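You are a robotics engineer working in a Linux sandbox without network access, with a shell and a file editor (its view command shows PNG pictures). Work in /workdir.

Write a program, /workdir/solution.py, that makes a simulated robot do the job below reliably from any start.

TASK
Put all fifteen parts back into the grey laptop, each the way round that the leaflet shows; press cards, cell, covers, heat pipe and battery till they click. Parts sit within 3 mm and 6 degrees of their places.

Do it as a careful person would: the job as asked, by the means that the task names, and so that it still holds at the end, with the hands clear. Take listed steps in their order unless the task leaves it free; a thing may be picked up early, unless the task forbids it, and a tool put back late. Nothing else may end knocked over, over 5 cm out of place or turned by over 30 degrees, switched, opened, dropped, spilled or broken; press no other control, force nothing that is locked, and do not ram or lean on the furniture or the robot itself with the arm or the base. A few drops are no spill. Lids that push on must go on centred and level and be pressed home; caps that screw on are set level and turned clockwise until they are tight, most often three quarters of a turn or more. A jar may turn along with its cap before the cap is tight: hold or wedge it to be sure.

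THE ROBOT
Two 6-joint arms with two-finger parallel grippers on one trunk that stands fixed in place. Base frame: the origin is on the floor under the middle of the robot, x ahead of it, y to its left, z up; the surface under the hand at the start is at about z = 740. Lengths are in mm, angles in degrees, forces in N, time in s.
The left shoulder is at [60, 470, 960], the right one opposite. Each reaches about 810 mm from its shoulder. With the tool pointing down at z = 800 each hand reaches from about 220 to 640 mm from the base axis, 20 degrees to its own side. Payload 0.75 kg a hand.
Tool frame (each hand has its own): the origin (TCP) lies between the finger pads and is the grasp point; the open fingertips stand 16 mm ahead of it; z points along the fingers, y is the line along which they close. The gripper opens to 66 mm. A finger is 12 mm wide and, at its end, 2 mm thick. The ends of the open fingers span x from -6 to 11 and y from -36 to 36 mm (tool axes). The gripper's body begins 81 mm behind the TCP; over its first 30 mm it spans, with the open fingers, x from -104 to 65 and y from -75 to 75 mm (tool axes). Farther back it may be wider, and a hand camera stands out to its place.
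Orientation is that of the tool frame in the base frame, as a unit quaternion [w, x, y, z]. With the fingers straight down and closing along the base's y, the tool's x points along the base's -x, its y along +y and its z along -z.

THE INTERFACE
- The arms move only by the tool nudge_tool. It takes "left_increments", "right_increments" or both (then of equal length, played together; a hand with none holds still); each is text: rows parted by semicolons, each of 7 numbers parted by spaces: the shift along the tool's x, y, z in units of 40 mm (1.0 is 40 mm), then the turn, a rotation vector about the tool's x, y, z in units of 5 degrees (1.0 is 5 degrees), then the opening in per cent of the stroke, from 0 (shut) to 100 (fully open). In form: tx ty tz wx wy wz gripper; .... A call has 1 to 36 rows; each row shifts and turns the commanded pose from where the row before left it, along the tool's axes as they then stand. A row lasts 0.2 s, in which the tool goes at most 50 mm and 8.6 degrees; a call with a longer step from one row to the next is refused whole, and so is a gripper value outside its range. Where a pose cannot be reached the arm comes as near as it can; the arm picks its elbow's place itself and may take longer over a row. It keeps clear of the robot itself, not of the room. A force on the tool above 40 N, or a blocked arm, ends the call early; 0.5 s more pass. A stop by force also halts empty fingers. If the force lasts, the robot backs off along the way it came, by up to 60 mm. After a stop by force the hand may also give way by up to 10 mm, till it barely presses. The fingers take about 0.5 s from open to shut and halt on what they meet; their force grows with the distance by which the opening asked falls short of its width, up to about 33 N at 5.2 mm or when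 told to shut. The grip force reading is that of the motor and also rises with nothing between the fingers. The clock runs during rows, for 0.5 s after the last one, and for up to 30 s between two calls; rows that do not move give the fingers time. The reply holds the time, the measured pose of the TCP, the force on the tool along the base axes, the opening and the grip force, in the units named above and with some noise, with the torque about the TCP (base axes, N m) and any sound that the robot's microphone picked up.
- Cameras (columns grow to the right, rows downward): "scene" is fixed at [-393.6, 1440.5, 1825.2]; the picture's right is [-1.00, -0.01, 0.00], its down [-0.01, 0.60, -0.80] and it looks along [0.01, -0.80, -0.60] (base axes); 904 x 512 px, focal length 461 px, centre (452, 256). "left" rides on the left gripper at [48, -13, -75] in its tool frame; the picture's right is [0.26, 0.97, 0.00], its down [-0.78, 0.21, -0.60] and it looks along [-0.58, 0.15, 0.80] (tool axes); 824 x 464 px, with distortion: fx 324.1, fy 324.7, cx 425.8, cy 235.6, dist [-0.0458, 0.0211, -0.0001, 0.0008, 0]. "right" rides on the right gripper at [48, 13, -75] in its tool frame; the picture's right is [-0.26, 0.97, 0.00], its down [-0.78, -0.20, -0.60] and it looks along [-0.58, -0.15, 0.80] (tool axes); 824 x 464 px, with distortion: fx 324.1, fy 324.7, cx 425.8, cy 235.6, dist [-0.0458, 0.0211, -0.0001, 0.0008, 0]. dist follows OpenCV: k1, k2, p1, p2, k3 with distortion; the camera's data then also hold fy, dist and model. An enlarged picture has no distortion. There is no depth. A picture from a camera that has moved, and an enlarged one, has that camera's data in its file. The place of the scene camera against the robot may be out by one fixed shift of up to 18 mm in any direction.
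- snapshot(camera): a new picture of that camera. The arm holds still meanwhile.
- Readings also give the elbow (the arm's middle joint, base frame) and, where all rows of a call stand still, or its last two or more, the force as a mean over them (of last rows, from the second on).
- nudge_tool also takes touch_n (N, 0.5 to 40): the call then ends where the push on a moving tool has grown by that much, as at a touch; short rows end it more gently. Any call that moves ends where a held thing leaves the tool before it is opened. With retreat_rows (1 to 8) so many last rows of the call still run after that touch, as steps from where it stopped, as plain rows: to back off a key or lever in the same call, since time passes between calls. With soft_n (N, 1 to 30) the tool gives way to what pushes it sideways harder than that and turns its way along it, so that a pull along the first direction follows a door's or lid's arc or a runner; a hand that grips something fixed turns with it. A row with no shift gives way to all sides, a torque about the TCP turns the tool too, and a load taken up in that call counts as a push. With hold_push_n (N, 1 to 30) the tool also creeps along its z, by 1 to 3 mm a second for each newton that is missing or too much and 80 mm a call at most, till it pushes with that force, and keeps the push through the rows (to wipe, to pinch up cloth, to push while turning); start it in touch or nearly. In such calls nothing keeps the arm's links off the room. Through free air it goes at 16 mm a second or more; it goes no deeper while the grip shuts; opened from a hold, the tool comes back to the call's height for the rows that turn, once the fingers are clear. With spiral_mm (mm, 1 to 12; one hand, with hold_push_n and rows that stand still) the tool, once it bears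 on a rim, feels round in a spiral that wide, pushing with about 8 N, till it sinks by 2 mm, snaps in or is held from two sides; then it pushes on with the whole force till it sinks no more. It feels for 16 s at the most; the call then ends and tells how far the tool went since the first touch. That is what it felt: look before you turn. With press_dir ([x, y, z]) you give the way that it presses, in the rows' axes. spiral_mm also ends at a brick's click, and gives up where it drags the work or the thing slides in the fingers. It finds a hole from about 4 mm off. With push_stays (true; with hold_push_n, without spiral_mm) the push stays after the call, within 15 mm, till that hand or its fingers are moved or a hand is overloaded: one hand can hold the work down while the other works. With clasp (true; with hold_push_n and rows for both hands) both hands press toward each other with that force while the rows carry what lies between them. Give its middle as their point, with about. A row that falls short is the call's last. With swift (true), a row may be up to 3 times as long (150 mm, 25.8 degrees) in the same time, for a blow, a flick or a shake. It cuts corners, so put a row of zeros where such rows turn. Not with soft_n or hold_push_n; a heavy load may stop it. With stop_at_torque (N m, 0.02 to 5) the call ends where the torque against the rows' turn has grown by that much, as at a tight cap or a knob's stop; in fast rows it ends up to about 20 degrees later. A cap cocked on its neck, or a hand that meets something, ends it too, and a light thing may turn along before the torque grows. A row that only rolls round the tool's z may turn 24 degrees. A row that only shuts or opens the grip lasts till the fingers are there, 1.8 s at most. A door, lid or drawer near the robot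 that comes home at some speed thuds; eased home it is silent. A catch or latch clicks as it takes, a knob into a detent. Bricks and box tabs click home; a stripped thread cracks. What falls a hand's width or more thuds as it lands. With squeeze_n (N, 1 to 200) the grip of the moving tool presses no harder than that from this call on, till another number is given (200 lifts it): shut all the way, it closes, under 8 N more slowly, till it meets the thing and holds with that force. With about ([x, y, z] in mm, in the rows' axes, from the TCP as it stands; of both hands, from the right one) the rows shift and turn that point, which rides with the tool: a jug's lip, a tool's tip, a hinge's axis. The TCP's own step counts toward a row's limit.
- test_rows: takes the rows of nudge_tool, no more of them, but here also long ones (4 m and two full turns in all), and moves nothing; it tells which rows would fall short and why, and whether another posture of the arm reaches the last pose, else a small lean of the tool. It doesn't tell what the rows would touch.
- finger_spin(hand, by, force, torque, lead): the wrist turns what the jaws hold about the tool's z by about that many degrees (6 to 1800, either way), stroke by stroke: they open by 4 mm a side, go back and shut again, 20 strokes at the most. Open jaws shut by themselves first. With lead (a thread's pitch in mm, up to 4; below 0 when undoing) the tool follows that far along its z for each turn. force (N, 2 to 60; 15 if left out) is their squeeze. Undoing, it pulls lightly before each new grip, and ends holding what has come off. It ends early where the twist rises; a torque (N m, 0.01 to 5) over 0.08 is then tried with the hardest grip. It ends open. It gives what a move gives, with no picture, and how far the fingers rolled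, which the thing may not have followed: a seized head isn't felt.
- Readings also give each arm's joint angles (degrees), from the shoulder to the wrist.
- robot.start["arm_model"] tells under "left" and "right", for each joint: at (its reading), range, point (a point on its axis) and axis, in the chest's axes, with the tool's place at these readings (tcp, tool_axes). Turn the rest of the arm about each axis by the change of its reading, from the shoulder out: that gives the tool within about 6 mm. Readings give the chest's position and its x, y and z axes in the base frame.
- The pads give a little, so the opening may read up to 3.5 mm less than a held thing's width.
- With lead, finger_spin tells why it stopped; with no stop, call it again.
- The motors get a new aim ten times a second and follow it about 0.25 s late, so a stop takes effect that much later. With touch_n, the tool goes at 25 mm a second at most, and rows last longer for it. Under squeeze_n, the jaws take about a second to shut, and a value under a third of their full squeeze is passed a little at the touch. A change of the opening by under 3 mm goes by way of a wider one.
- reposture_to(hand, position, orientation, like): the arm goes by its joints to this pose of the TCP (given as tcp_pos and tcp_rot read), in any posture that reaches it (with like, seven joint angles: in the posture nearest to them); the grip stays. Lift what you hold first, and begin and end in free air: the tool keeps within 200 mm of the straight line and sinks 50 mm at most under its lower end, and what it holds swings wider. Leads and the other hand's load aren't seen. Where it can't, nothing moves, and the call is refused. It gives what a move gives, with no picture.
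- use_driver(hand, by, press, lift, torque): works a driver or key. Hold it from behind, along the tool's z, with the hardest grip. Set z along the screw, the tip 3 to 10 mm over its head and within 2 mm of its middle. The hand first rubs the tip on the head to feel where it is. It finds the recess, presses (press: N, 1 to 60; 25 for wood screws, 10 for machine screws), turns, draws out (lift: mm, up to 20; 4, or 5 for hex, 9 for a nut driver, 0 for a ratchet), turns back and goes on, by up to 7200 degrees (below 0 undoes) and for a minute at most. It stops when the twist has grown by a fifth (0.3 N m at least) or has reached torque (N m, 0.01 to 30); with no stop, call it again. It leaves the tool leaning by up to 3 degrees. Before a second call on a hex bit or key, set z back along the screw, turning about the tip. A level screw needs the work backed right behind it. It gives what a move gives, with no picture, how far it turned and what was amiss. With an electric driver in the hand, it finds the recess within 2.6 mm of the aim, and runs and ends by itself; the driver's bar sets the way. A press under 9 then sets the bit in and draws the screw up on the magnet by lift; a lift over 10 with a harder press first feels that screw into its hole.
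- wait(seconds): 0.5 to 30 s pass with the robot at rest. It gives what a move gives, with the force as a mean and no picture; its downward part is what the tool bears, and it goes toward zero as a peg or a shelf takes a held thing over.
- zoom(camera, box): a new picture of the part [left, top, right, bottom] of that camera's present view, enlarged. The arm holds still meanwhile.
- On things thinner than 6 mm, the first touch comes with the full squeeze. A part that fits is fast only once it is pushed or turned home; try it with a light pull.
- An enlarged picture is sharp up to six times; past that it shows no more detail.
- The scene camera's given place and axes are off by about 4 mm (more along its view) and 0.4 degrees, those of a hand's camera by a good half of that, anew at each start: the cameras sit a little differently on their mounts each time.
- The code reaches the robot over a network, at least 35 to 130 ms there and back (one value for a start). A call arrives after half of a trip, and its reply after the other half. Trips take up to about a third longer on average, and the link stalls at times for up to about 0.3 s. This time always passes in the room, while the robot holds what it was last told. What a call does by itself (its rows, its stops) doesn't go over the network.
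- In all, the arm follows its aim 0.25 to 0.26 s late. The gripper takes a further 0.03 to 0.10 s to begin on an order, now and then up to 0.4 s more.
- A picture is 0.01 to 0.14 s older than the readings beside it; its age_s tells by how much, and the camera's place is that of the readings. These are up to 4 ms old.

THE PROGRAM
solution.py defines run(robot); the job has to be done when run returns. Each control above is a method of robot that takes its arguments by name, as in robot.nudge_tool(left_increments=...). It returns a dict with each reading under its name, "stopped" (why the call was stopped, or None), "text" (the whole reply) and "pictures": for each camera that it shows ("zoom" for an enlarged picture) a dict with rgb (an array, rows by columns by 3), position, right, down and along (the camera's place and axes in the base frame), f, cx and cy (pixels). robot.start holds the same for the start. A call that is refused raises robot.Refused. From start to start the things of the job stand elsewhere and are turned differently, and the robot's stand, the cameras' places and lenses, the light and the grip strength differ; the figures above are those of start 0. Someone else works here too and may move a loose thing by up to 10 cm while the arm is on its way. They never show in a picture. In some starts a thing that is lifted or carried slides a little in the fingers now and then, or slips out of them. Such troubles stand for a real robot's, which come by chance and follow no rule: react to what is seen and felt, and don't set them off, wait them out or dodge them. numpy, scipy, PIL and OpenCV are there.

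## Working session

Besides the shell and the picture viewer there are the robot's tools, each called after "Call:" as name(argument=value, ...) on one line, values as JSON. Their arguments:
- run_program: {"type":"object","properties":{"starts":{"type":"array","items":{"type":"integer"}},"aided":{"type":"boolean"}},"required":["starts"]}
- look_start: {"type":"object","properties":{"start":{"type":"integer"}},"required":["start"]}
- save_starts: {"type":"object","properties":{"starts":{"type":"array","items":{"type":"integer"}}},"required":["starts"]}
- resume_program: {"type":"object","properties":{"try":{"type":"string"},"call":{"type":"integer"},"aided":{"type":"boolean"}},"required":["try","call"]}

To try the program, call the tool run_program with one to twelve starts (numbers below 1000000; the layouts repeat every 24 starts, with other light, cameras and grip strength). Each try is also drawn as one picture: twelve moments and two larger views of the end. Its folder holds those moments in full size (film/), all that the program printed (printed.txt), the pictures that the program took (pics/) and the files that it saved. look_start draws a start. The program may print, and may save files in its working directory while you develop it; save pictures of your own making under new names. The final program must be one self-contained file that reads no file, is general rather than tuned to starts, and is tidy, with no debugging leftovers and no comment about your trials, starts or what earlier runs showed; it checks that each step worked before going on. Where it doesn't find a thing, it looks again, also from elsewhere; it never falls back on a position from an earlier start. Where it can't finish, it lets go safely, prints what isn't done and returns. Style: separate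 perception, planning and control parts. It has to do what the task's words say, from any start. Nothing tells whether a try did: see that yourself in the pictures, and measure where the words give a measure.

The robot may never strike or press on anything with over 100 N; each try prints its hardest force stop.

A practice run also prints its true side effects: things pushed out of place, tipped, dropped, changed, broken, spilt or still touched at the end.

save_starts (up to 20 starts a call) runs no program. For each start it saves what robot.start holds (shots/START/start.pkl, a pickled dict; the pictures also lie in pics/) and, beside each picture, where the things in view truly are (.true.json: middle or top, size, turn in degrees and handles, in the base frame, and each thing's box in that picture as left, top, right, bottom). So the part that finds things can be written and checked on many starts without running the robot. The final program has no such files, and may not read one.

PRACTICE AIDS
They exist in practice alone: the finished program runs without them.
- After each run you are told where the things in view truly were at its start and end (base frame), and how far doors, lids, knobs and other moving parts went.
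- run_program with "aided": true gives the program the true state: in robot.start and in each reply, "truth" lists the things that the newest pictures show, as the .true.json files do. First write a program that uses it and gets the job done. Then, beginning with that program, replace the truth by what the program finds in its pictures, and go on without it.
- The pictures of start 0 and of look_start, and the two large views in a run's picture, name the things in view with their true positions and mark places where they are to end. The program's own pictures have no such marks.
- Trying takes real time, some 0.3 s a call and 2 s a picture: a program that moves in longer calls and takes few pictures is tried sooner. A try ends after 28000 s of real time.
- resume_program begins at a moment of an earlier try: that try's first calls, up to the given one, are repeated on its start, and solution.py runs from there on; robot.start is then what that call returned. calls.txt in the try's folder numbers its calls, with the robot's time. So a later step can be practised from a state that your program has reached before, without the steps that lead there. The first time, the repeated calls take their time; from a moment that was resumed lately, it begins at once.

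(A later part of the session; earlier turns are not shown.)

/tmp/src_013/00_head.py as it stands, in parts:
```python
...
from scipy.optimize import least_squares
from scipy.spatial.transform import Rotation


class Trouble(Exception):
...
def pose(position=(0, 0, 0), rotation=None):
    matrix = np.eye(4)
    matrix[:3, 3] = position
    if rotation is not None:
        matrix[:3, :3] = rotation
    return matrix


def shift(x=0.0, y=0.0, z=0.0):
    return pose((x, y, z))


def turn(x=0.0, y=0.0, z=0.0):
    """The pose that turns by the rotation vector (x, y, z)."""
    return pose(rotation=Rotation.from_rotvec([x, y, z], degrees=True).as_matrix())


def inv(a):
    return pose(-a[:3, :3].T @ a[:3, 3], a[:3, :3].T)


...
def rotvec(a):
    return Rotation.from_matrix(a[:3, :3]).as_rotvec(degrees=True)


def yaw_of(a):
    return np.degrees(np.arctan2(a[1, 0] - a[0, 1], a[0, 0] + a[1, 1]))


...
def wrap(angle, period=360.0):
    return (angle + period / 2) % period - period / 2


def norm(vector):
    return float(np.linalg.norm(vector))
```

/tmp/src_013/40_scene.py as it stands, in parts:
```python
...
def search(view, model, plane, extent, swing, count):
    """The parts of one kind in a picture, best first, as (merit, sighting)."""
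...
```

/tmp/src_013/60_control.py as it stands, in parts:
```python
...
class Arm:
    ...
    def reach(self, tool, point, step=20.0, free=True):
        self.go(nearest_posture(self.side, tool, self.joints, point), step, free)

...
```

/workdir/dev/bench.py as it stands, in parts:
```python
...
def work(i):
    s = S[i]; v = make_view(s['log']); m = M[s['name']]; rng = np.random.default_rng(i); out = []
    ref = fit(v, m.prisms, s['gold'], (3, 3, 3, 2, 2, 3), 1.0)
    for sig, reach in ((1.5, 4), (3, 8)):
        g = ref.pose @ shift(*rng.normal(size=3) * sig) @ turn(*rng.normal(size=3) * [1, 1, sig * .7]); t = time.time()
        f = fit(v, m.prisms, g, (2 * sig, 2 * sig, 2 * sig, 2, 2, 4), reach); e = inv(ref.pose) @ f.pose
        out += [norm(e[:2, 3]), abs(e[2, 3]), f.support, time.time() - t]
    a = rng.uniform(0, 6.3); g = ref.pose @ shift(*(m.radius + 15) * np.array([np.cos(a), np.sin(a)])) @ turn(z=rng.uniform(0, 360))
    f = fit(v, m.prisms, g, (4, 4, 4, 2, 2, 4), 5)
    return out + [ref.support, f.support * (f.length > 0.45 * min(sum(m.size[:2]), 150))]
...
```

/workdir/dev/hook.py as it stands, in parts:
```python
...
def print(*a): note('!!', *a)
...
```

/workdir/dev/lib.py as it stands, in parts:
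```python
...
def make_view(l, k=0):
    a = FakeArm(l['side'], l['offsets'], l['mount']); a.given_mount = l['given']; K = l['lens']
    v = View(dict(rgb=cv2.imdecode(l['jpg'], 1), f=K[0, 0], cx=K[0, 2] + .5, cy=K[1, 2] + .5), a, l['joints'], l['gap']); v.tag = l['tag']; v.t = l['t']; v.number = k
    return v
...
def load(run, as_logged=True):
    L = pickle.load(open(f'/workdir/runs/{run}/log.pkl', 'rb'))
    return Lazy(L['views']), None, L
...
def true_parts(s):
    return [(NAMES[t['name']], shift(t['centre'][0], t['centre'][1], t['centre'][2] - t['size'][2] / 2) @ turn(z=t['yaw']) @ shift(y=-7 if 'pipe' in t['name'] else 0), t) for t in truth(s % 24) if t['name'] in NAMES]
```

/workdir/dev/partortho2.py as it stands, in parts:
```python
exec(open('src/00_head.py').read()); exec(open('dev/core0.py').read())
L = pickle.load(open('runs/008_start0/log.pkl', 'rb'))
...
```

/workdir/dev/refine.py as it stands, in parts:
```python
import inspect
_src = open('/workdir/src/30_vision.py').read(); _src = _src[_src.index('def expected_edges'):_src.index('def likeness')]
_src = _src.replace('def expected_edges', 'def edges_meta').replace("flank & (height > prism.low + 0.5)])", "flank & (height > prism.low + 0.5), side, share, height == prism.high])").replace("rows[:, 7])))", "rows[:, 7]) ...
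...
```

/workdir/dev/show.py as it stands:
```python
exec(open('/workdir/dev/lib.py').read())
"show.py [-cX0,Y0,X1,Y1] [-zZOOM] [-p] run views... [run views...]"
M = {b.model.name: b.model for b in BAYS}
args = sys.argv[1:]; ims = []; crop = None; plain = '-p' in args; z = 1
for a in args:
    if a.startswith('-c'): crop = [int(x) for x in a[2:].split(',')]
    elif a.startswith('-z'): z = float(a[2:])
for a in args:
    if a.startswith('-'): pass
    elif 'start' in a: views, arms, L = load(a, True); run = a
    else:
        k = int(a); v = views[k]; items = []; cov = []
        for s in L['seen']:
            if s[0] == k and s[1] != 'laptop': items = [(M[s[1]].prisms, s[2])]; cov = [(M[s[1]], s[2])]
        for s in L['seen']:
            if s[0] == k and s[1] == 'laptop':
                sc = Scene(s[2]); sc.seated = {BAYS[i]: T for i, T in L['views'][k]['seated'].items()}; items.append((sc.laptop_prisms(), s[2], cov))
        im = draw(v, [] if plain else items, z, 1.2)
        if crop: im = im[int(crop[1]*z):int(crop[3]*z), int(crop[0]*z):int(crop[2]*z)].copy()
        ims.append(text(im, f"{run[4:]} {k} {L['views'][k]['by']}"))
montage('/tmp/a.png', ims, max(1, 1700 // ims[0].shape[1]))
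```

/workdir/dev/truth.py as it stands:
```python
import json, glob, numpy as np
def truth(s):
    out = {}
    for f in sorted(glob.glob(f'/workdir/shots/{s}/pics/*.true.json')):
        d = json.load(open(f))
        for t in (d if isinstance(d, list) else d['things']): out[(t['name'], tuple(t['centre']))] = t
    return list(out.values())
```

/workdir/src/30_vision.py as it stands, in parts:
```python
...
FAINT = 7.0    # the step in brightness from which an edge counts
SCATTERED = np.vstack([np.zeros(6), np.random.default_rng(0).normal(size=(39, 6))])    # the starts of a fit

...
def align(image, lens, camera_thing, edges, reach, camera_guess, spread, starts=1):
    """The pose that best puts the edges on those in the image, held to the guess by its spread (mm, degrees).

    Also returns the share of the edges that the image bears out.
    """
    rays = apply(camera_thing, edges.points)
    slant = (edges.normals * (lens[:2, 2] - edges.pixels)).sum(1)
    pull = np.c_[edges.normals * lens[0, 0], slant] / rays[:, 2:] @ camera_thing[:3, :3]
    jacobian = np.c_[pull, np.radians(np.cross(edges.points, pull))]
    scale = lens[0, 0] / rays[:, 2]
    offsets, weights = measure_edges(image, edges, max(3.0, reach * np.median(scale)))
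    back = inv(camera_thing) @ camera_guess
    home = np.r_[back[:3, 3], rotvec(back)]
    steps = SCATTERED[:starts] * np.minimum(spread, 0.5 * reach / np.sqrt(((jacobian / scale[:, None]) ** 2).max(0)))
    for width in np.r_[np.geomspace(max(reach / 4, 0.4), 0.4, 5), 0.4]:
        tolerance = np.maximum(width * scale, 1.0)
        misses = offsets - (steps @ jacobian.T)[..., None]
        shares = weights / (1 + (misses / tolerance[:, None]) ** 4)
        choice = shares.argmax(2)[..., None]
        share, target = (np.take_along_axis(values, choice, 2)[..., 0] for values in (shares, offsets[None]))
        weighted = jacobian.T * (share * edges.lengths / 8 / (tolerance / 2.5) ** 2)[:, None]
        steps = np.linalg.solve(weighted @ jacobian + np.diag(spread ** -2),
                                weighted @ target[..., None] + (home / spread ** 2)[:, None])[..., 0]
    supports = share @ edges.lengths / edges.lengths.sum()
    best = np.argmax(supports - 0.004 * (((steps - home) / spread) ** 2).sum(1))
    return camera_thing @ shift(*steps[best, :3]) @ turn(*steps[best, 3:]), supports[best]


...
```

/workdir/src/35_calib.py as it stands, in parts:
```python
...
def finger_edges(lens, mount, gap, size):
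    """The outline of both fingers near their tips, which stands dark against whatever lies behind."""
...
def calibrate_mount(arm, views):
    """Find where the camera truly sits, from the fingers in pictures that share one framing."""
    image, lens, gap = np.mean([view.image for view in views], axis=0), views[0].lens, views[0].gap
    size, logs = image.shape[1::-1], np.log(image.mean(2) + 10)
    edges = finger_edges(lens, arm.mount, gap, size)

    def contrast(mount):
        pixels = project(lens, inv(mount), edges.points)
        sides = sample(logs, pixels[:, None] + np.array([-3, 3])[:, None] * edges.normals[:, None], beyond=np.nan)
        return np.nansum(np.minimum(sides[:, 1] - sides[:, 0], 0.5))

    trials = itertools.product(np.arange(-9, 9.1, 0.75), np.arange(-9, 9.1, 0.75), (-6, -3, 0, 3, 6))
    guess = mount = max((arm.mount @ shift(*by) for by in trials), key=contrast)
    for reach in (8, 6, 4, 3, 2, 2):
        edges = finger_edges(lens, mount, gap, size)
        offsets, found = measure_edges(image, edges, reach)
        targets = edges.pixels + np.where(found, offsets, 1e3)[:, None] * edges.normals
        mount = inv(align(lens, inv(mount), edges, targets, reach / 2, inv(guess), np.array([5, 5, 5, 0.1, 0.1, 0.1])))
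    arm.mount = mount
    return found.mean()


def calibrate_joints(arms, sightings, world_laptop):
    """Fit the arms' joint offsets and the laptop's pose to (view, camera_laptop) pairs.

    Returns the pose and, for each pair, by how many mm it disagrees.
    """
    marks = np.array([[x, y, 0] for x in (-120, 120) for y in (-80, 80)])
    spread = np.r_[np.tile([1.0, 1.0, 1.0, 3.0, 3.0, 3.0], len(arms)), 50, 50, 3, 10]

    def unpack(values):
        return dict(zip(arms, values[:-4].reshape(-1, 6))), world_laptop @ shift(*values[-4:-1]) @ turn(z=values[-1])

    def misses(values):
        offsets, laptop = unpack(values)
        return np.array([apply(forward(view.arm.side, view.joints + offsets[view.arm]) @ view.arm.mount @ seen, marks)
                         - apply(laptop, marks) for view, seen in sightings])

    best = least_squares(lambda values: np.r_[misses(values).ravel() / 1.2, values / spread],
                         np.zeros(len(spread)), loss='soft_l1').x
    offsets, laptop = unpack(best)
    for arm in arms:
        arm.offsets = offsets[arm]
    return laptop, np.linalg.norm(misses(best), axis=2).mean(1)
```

```bash
cd /workdir && python - <<'E'
p='src/30_vision.py'; s=open(p).read()
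s=s.replace("shares = weights / (1 + (misses / tolerance[:, None]) ** 4)","shares = weights / (1 + np.square(np.square(misses / tolerance[:, None])))")
open(p,'w').write(s)
p='dev/bench.py'; s=open(p).read()
s=s.replace("        out += [norm","        if '-v' in sys.argv and (norm(e[:2,3])>.8 or abs(e[2,3])>1.5): print(m.name, s['run'], s['k'], s['by'], sig, f'{ref.support:.2f} {f.support:.2f}', e[:3,3].round(1), rotvec(e).round(1), 'guess', (inv(ref.pose)@g)[:3,3].round(1), rotvec(inv(ref.pose)@g).round(1))\n        out += [norm")
open(p,'w').write(s)
E
export OMP_NUM_THREADS=1; python dev/bench.py -v | sort
```

```text
battery        24 bad 2 1 ms [52. 61.] true [0.79 0.86 0.93] false [0.11 0.35 0.65]
battery 013_start11 188 measure_both/deliver 1.5 0.79 0.86 [-3.8  0.  -0.9] [ 0.  -1.3 -0. ] guess [-1.3 -0.7 -1.3] [-2.1  0.3  1. ]
battery 013_start20 289 measure_both/inspect 1.5 0.92 0.37 [ 0.6  5.2 -1.9] [-0.7 -2.5 -0.5] guess [-2.2  4.1  0.8] [-0.6 -1.5  2.3]
battery 013_start20 291 approach/fetch 3 0.86 0.70 [ 9.9 -0.1 -0.3] [-1.7  0.6 -0.3] guess [ 8.4  0.4 -5.9] [-0.2  0.  -2.4]
clock cell     50 bad 1 3 ms [15. 16.] true [0.71 0.78 0.95] false [0.15 0.35 0.71]
clock cell 013_start11 111 grip/_ 3 0.97 0.91 [-4.2 -2.1 10.1] [ 1.6 -1.3  1.1] guess [ 0.8  2.9 -4.5] [0.4 0.1 0.4]
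clock cell 013_start11 121 grip/_ 3 0.91 0.39 [-1.7  5.7 -4.1] [-0.5 -0.6  1.8] guess [-1.4  6.5 -2.5] [-0.5 -0.6  1.4]
clock cell 013_start20 166 approach/fetch 1.5 0.79 0.95 [ 0.9  1.3 -2.4] [-4.9  3.2  0.1] guess [ 0.2  0.2 -0.1] [ 0.8  0.3 -0. ]
clock cell 013_start20 166 approach/fetch 3 0.79 0.92 [ 1.1  1.4 -2.7] [-5.   1.8 -2.9] guess [ 1.7 -3.  -0.6] [ 0.2 -1.8 -2.8]
drive card     41 bad 5 7 ms [48. 56.] true [0.68 0.77 0.88] false [0.17 0.32 0.54]
drive card 013_start0 160 approach/fetch 1.5 0.75 0.86 [-2.5 -0.1  1.7] [-0.4 -4.2 -0.2] guess [-1.5  2.4  2.9] [-0.  -0.9 -0.6]
drive card 013_start0 160 approach/fetch 3 0.75 0.86 [-2.5 -0.1  1.7] [-0.4 -4.1 -0.2] guess [-0.3 -3.3  6.5] [0.3 1.  1.2]
drive card 013_start11 139 grip/_ 3 0.88 0.58 [-9.3 -0.1 -0.6] [-1.1  0.9 -0.1] guess [-6.7  1.2 -1.6] [-0.3  2.4  1.3]
drive card 013_start11 142 approach/fetch 1.5 0.96 0.65 [-1.  -0.1  2.6] [0.4 1.3 0. ] guess [-0.5  4.5  0.2] [ 0.6 -0.4 -0.9]
drive card 013_start11 144 grip/_ 3 0.90 0.52 [-5.1  0.4 10.5] [ 0.5 -2.5  0.1] guess [-3.2  6.9  0.7] [-0.8  0.1  1.1]
drive card 013_start11 146 measure_both/deliver 1.5 0.73 0.59 [ 0.8 -0.   6.3] [-0.3 -0.9 -1.1] guess [2.1 1.9 2.1] [ 1.4 -0.4  1.1]
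drive card 013_start11 146 measure_both/deliver 3 0.73 0.91 [-2.1  0.2  4.9] [-0.7  2.8 -0.7] guess [-0.6 -0.  -6.1] [-1.3  0.1  1.8]
drive card 013_start11 148 measure_both/land 3 0.74 0.94 [-2.1  0.1  5. ] [-0.4  2.8 -1.1] guess [-4.2 -2.4  2.6] [ 0.5 -2.9  4.2]
drive card 013_start20 228 measure_both/deliver 1.5 0.84 0.86 [-0.1  0.3  1.5] [ 1.4  2.3 -0.4] guess [-0.4 -1.4 -0.1] [-0.  -0.1 -0.7]
drive card 013_start20 228 measure_both/deliver 3 0.84 0.86 [-0.1  0.3  1.5] [ 1.5  2.3 -0.4] guess [-3.  -2.3  0.7] [-0.3 -0.7 -1.8]
drive card 013_start20 234 grip/_ 1.5 0.68 0.82 [-2.6 -0.2  0.8] [-3.3 -2.8 -0.1] guess [-1.2 -0.7 -1.3] [ 0.2 -0.7  1.7]
drive card 013_start20 234 grip/_ 3 0.68 0.82 [-2.6 -0.2  0.8] [-3.2 -2.8 -0.1] guess [-3.1 -3.  -4. ] [ 0.4 -1.2  2.2]
fan            26 bad 1 0 ms [52. 61.] true [0.87 0.92 0.96] false [0.1  0.26 0.31]
fan 013_start0 42 approach/fetch 1.5 0.94 0.37 [-0.  -5.1 -0.3] [-0.2  1.1  0.2] guess [ 2.7 -4.6  1.4] [0.1 1.3 0.4]
heat pipe      17 bad 1 1 ms [48. 53.] true [0.8  0.81 0.87] false [0.04 0.26 0.59]
heat pipe 013_start1 215 approach/fetch 1.5 0.85 0.87 [ 0.5 -0.4  2. ] [-0.1 -0.9 -0.6] guess [1.  0.1 0.7] [0.3 1.4 0.3]
heat pipe 013_start1 215 approach/fetch 3 0.85 0.87 [ 0.5 -0.4  2.2] [-0.1 -1.2 -0.6] guess [-0.5 -1.4 -0.4] [-1.2 -1.1  1.2]
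heat spreader  17 bad 1 3 ms [76. 93.] true [0.89 0.92 0.94] false [0.12 0.19 0.22]
heat spreader 013_start0 199 measure_both/inspect 3 0.92 0.87 [0.  5.  0.3] [ 0.2 -0.4 -0. ] guess [0.1 2.2 7.6] [-0.5  0.5  1.9]
heat spreader 013_start1 205 measure_both/land 3 0.94 0.87 [ 0.1 -4.9 -0.3] [ 1.7  0.9 -0.1] guess [ 1.9 -5.  -6.7] [ 0.7 -1.1 -0.9]
heat spreader 013_start11 164 measure_both/land 1.5 0.94 0.87 [-0.1 -5.1 -0.4] [-1.1  1.  -0.1] guess [-1.9 -2.8  0.4] [-0.9 -2.1  0.2]
heat spreader 013_start20 254 measure_both/land 3 0.93 0.83 [-0.1 -5.  -0.4] [ 0.3  1.8 -0.1] guess [ 3.7 -4.2  0.6] [ 1.2 -0.2  2. ]
memory module  32 bad 1 0 ms [62. 74.] true [0.91 0.93 0.97] false [0.14 0.27 0.42]
memory module 013_start0 68 approach/fetch 1.5 0.99 0.46 [-0.  -3.7 -0.2] [2.4 0.7 0.1] guess [-2.9 -4.5  1.7] [ 1.6  1.3 -0.5]
port board     18 bad 0 0 ms [40. 45.] true [0.81 0.82 0.9 ] false [0.17 0.36 0.43]
shield         25 bad 1 4 ms [155. 181.] true [0.87 0.89 1.  ] false [0.19 0.3  0.42]
shield 013_start1 185 grip/_ 1.5 0.87 0.98 [ 6.4  0.  -0. ] [ 0.3 -0.  -0. ] guess [ 3.4  0.5 -2.2] [-0.9  1.  -3.4]
shield 013_start1 185 grip/_ 3 0.87 0.98 [ 6.4  0.  -0. ] [ 0.2 -0.  -0. ] guess [ 3.8 -2.5  0.5] [-1.5  0.1 -4.3]
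shield 013_start1 189 measure_both/inspect 3 1.00 0.93 [6.4 0.  0. ] [0.  0.1 0. ] guess [ 4.8 -0.5  2.4] [ 0.4  0.6 -0.3]
shield 013_start11 152 grip/_ 3 0.99 0.90 [-6.4 -0.   0. ] [-0.3  0.   0. ] guess [-4.6 -3.6  1.9] [-0.9  0.2  3.2]
shield 013_start11 158 measure_both/inspect 3 1.00 0.90 [-6.4 -0.   0. ] [-0.1  0.   0. ] guess [-4.2 -1.8  1.7] [-1.1  0.9  1.5]
speaker        36 bad 0 1 ms [37. 43.] true [0.92 0.93 0.96] false [0.12 0.24 0.42]
speaker 013_start11 24 grip/_ 3 0.98 0.44 [ -0.  -13.3  -0.2] [ 0.2 -0.2 -0. ] guess [ 1.3 -7.2 -4.4] [-1.5 -1.8  1. ]
touchpad       20 bad 0 1 ms [57. 67.] true [0.84 0.86 0.9 ] false [0.1  0.2  0.25]
touchpad 013_start11 48 grip/_ 3 0.89 0.53 [ -1.    1.  -10.7] [ 8.1 -0.   0. ] guess [-3.7  7.  -6. ] [ 1.5 -1.3  0.7]
wireless card  23 bad 0 4 ms [30. 36.] true [0.82 0.86 0.91] false [0.2  0.34 0.45]
wireless card 013_start1 111 grip/_ 3 0.91 0.67 [-0.3  2.5 11.3] [ 0.5 -1.4  0.5] guess [ 2.3  3.7 -0.4] [0.7 1.4 3.6]
wireless card 013_start1 96 measure_both/land 3 0.88 0.67 [ 1.2  2.2 11.8] [ 0.6 -4.1 -0.5] guess [-3.1  3.3 -1.5] [ 1.1 -1.2  0.5]
wireless card 013_start11 98 grip/_ 3 0.89 0.56 [-0.  -3.9 -0.1] [ 0.9  0.3 -0.1] guess [-0.  -3.6 -1.4] [ 1.3 -0.8 -0.1]
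wireless card 013_start20 81 measure_both/land 3 0.98 0.67 [-0.   8.   0.2] [ 0.9  1.6 -0.2] guess [-3.5  5.4 -5.3] [ 0.1  0.8 -0.4]
```

```bash
cd /workdir && python - <<'E'
p='src/30_vision.py'; s=open(p).read()
s=s.replace("np.random.default_rng(0).normal(size=(39, 6))])    # the starts of a fit","""2 * qmc.Halton(6, seed=0).random(47) - 1]) * [1, 1, 0.5, 0.4, 0.4, 0.6]""")
s=s.replace("SCATTERED = np.vstack","# Where a fit starts from, as shares of its reach.\nSCATTERED = np.vstack")
s=s.replace("np.minimum(spread, 0.5 * reach / np.sqrt(","np.minimum(2.5 * spread, 0.85 * reach / np.sqrt(")
open(p,'w').write(s)
p='src/00_head.py'; s=open(p).read()
s=s.replace("from scipy.spatial.transform import Rotation\n","from scipy.spatial.transform import Rotation\nfrom scipy.stats import qmc\n")
open(p,'w').write(s)
p='src/35_calib.py'; s=open(p).read()
a=s.index("    for reach in (8, 6"); b=s.index("def calibrate_joints")
s=s[:a]+'''    for reach in (3, 1.5, 1):
        camera_tool, _ = align(image, lens, inv(mount), finger_edges(lens, mount, gap, size), reach, inv(guess),
                               np.array([5, 5, 5, 0.1, 0.1, 0.1]))
        mount = inv(camera_tool)
    arm.mount = mount


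'''+s[b:]
open(p,'w').write(s)
E
export OMP_NUM_THREADS=1; python dev/bench.py; python dev/show.py -z0.7 -p 013_start20 5 6 11 12 013_start1 5 6 11 12 ; python - <<'E'
exec(open('/workdir/dev/lib.py').read())
for s in (20,1): print([(t['name'],t['centre'],t['yaw']) for m,T,t in true_parts(s) if m is FAN])
E
```

```text
speaker        36 bad 0 1 ms [39. 45.] true [0.92 0.93 0.96] false [0.13 0.23 0.42]
touchpad       20 bad 0 2 ms [56. 64.] true [0.84 0.86 0.9 ] false [0.1  0.19 0.25]
fan            26 bad 0 0 ms [58. 70.] true [0.87 0.92 0.96] false [0.11 0.26 0.33]
memory module  32 bad 1 0 ms [64. 75.] true [0.91 0.93 0.97] false [0.14 0.27 0.4 ]
port board     18 bad 0 0 ms [39. 45.] true [0.81 0.82 0.9 ] false [0.19 0.32 0.43]
wireless card  23 bad 0 0 ms [32. 37.] true [0.82 0.86 0.91] false [0.21 0.33 0.52]
clock cell     50 bad 1 2 ms [16. 18.] true [0.7  0.81 0.95] false [0.16 0.35 0.71]
drive card     41 bad 4 7 ms [51. 59.] true [0.68 0.77 0.88] false [0.16 0.33 0.54]
shield         25 bad 1 4 ms [157. 185.] true [0.87 0.89 1.  ] false [0.21 0.31 0.37]
heat spreader  17 bad 1 3 ms [ 87. 102.] true [0.89 0.92 0.94] false [0.1  0.19 0.22]
heat pipe      17 bad 0 0 ms [49. 55.] true [0.8  0.81 0.87] false [0.04 0.25 0.59]
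battery        24 bad 3 1 ms [52. 59.] true [0.79 0.86 0.93] false [0.11 0.26 0.64]
[('cooling fan', [394.0, 307.0, 749.0], 28.0), ('cooling fan', [451.0, -458.0, 748.0], -179.0)]
[('cooling fan', [698.0, 292.0, 744.0], -64.0), ('cooling fan', [606.0, -256.0, 749.0], 176.0)]
```

View /tmp/a.png

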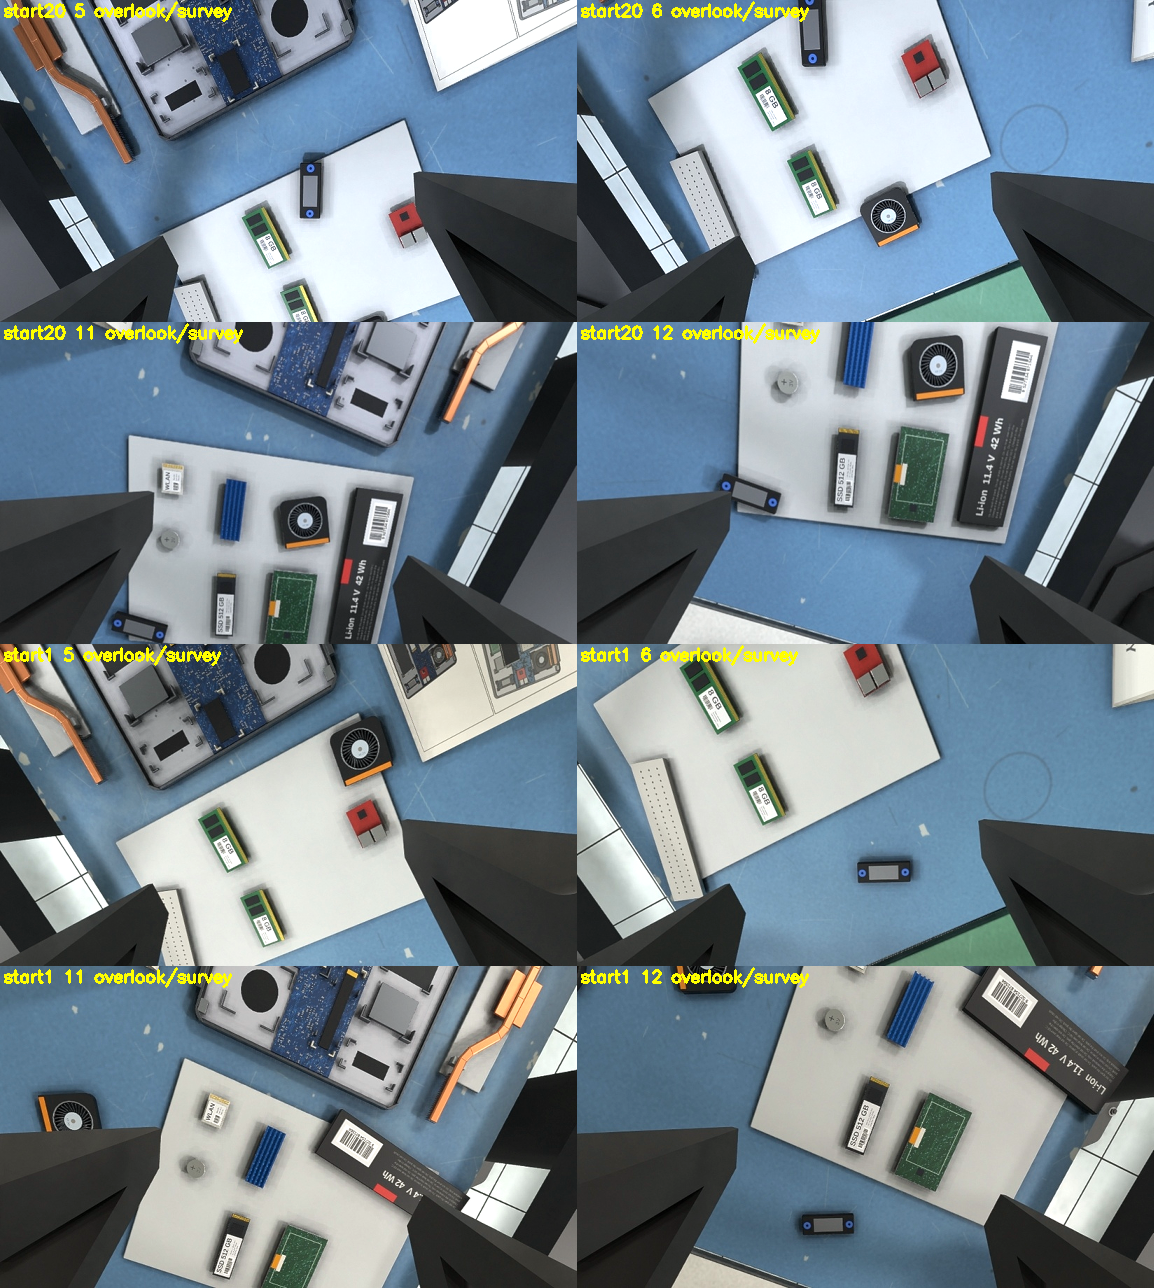

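```bash
cd /workdir && cat > dev/disc.py <<'E'
"disc.py run...: search merits on survey views against the truth"
exec(open('/workdir/dev/data.py').read())
from multiprocessing import Pool
cv2.setNumThreads(1)
def survey_views(run):
    L = pickle.load(open(f'/workdir/runs/{run}/log.pkl', 'rb')); st = L['states'][0]; out = []
    for k, l in enumerate(L['views']):
        if l['tag'] == '':
            a = st['arms'][l['side']]; out.append(make_view({**l, 'offsets': a['offsets'], 'mount': a['mount']}, k))
    return out, st
def work(run):
    views, st = survey_views(run); T = true_parts(int(run.split('start')[1])); lines = [run]; t = time.time()
    for model in dict.fromkeys(b.model for b in BAYS):
        row = []
        for v in [v for v in views if (v.number in (5, 6, 11, 12)) != (model is HEAT_PIPE) and v.number < 13]:
            for value, s in search_view(v, model, 1 + 2 * sum(b.model is model for b in BAYS)):
                true = [p for p in T if p[0] is model and norm(p[1][:2, 3] - s.pose[:2, 3]) < 14]
                ok = true and (not model.period or abs(wrap(yaw_of(s.pose) - yaw_of(true[0][1]), model.period)) < 10)
                if value > 0.35 or true: row.append((-value, f"{v.number}:{value:.2f}{'' if ok else '?' if true else 'X'}"))
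        lines.append(f'  {model.name:14} ' + ' '.join(r[1] for r in sorted(row)))
    return '\n'.join(lines) + f'\n  {time.time() - t:.0f} s'
def search_view(view, model, count):
    eye, ahead = view.camera[:3, 3], view.camera[:3, :3] @ np.linalg.inv(view.lens) @ [412, 230, 1]
    middle = eye + ahead * (BOARD - eye[2]) / ahead[2]
    plane = shift(*middle[:2], BOARD + 2) @ turn(z=np.degrees(np.arctan2(view.camera[1, 0], view.camera[0, 0])))
    return search(view, model, plane, norm(middle - eye) / view.lens[0, 0] * np.array([412, 260]), 180, count)
if __name__ == '__main__':
    with Pool(2) as p: print('\n'.join(p.map(work, sys.argv[1:])))
E
export OMP_NUM_THREADS=1; python dev/disc.py 013_start0 013_start1 013_start11 013_start20; python - <<'E'
exec(open('/workdir/dev/lib.py').read())
print([(t['name'],t['yaw']) for m,T,t in true_parts(0)])
E
```

```text
013_start0
  speaker        11:0.90 5:0.86 12:0.76 11:0.29 12:0.23
  touchpad       11:0.74 12:0.73
  fan            5:0.86 11:0.83 11:0.83 5:0.82 11:0.54
  memory module  6:0.81 5:0.81 6:0.80 5:0.77
  port board     5:0.84 6:0.82
  wireless card  11:0.50X 11:0.40 12:0.36X
  clock cell     11:0.84 5:0.82X 11:0.72X 12:0.57X 5:0.53X 6:0.49X 6:0.49X
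  drive card     12:0.82 11:0.71
  shield         6:0.98 5:0.98 6:0.71X 11:0.52X 11:0.50X 12:0.49X 6:0.49X 12:0.47X
  heat spreader  11:0.68 11:0.43
  heat pipe      4:0.46 1:0.18 10:0.15
  battery        11:0.68 12:0.52
  37 s
013_start1
  speaker        6:0.90 12:0.88 11:0.46X
  touchpad       12:0.77 11:0.75
  fan            11:0.88 5:0.43? 5:0.31? 5:-0.23?
  memory module  5:0.82 5:0.81 6:0.80 6:0.80 6:0.41
  port board     6:0.86 5:0.82
  wireless card  11:0.78 11:0.38X 12:0.37X
  clock cell     12:0.91 11:0.88 11:0.71X 5:0.52X 5:0.48X 6:0.44X
  drive card     11:0.78 12:0.73
  shield         6:0.90X 6:0.88 6:0.71X
  heat spreader  12:0.72 11:0.67 11:0.48 12:0.46
  heat pipe      1:0.76 10:0.70 4:0.38
  battery        11:0.89 12:0.76
  39 s
013_start11
  speaker        12:0.93 11:0.90 6:0.44
  touchpad       11:0.80 12:0.78
  fan            6:0.85 12:0.79 12:0.78 11:0.75 11:0.75 6:0.19? 11:-0.28?
  memory module  6:0.81 6:0.80 5:0.80 5:0.79 6:0.38X
  port board     6:0.85 5:0.80
  wireless card  11:0.77 11:0.41X 12:0.38X 12:0.38X
  clock cell     11:0.86 11:0.77X 12:0.72X 6:0.67X 6:0.62X 5:0.51X 6:0.50X
  drive card     11:0.70 12:0.68
  shield         6:0.97 5:0.97 6:0.50X 6:0.46X 12:0.43X 11:0.41X
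  heat spreader  11:0.72
  heat pipe      1:0.84 4:0.63 10:0.43
  battery        12:0.74
  30 s
013_start20
  speaker        6:0.90 12:0.89 5:0.89 11:0.86 5:0.38 5:0.35X
  touchpad       11:0.77 12:0.72 12:0.71
  fan            6:0.83 11:0.81 11:0.79 12:0.75 6:0.26? 12:0.26? 6:0.23? 12:-0.02? 11:-0.18?
  memory module  5:0.81 6:0.81 6:0.81
  port board     6:0.83 5:0.81
  wireless card  11:0.74 12:0.41X 12:0.36X
  clock cell     12:0.92 11:0.85 11:0.82X 12:0.72X 6:0.58X 6:0.52X 5:0.50X 6:0.47X
  drive card     11:0.78 11:0.76 12:0.71
  shield         6:0.46X 12:0.44X 12:0.44X 6:0.43X 12:0.42X 6:0.41X
  heat spreader  12:0.82 11:0.66 11:0.48
  heat pipe      1:0.81 10:0.64 4:0.62 7:0.28
  battery        11:0.74 12:0.66 11:-0.30? 12:-0.33?
  29 s
[('laptop touchpad', -91.0), ('laptop speaker', 62.0), ('laptop speaker', -160.0), ('cooling fan', 60.0), ('cooling fan', -114.0), ('green memory module', -85.0), ('green memory module', -89.0), ('black drive card', -89.0), ('white wireless card', -91.0), ('clock cell', -91.0), ('red port board', -84.0), ('copper heat pipe', -86.0), ('blue heat spreader', -93.0), ('perforated shield', 80.0), ('slim battery', 164.0)]
```

```bash
cd /workdir && python dev/show.py -z1 -p 013_start0 11 15 1 4 ; python - <<'E'
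exec(open('/workdir/dev/lib.py').read())
for s in range(24):
    try:
        im=[cv2.imread(f) for f in sorted(glob.glob(f'/workdir/shots/{s}/pics/000_[lr]*.png'))]
        print(s,[(int(np.percentile(i,90)),round((i.min(2)>250).mean(),2)) for i in im])
    except Exception as e: print(s,e)
E
```

```text
0 [(205, np.float64(0.0)), (208, np.float64(0.0))]
1 [(143, np.float64(0.0)), (164, np.float64(0.0))]
2 [(161, np.float64(0.0)), (196, np.float64(0.0))]
3 [(185, np.float64(0.0)), (151, np.float64(0.0))]
4 [(147, np.float64(0.0)), (162, np.float64(0.0))]
5 [(162, np.float64(0.0)), (169, np.float64(0.0))]
6 [(140, np.float64(0.0)), (181, np.float64(0.0))]
7 [(159, np.float64(0.0)), (169, np.float64(0.0))]
8 [(181, np.float64(0.0)), (155, np.float64(0.0))]
9 [(171, np.float64(0.0)), (188, np.float64(0.0))]
10 [(185, np.float64(0.0)), (216, np.float64(0.0))]
11 [(154, np.float64(0.0)), (150, np.float64(0.0))]
12 [(204, np.float64(0.0)), (175, np.float64(0.0))]
13 [(183, np.float64(0.0)), (152, np.float64(0.0))]
14 [(156, np.float64(0.0)), (161, np.float64(0.0))]
15 [(170, np.float64(0.0)), (168, np.float64(0.0))]
16 [(190, np.float64(0.0)), (171, np.float64(0.0))]
17 [(170, np.float64(0.0)), (157, np.float64(0.0))]
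18 [(186, np.float64(0.0)), (195, np.float64(0.0))]
19 [(195, np.float64(0.0)), (177, np.float64(0.0))]
20 [(151, np.float64(0.0)), (158, np.float64(0.0))]
21 [(146, np.float64(0.0)), (162, np.float64(0.0))]
22 [(203, np.float64(0.0)), (175, np.float64(0.0))]
23 [(155, np.float64(0.0)), (171, np.float64(0.0))]
```

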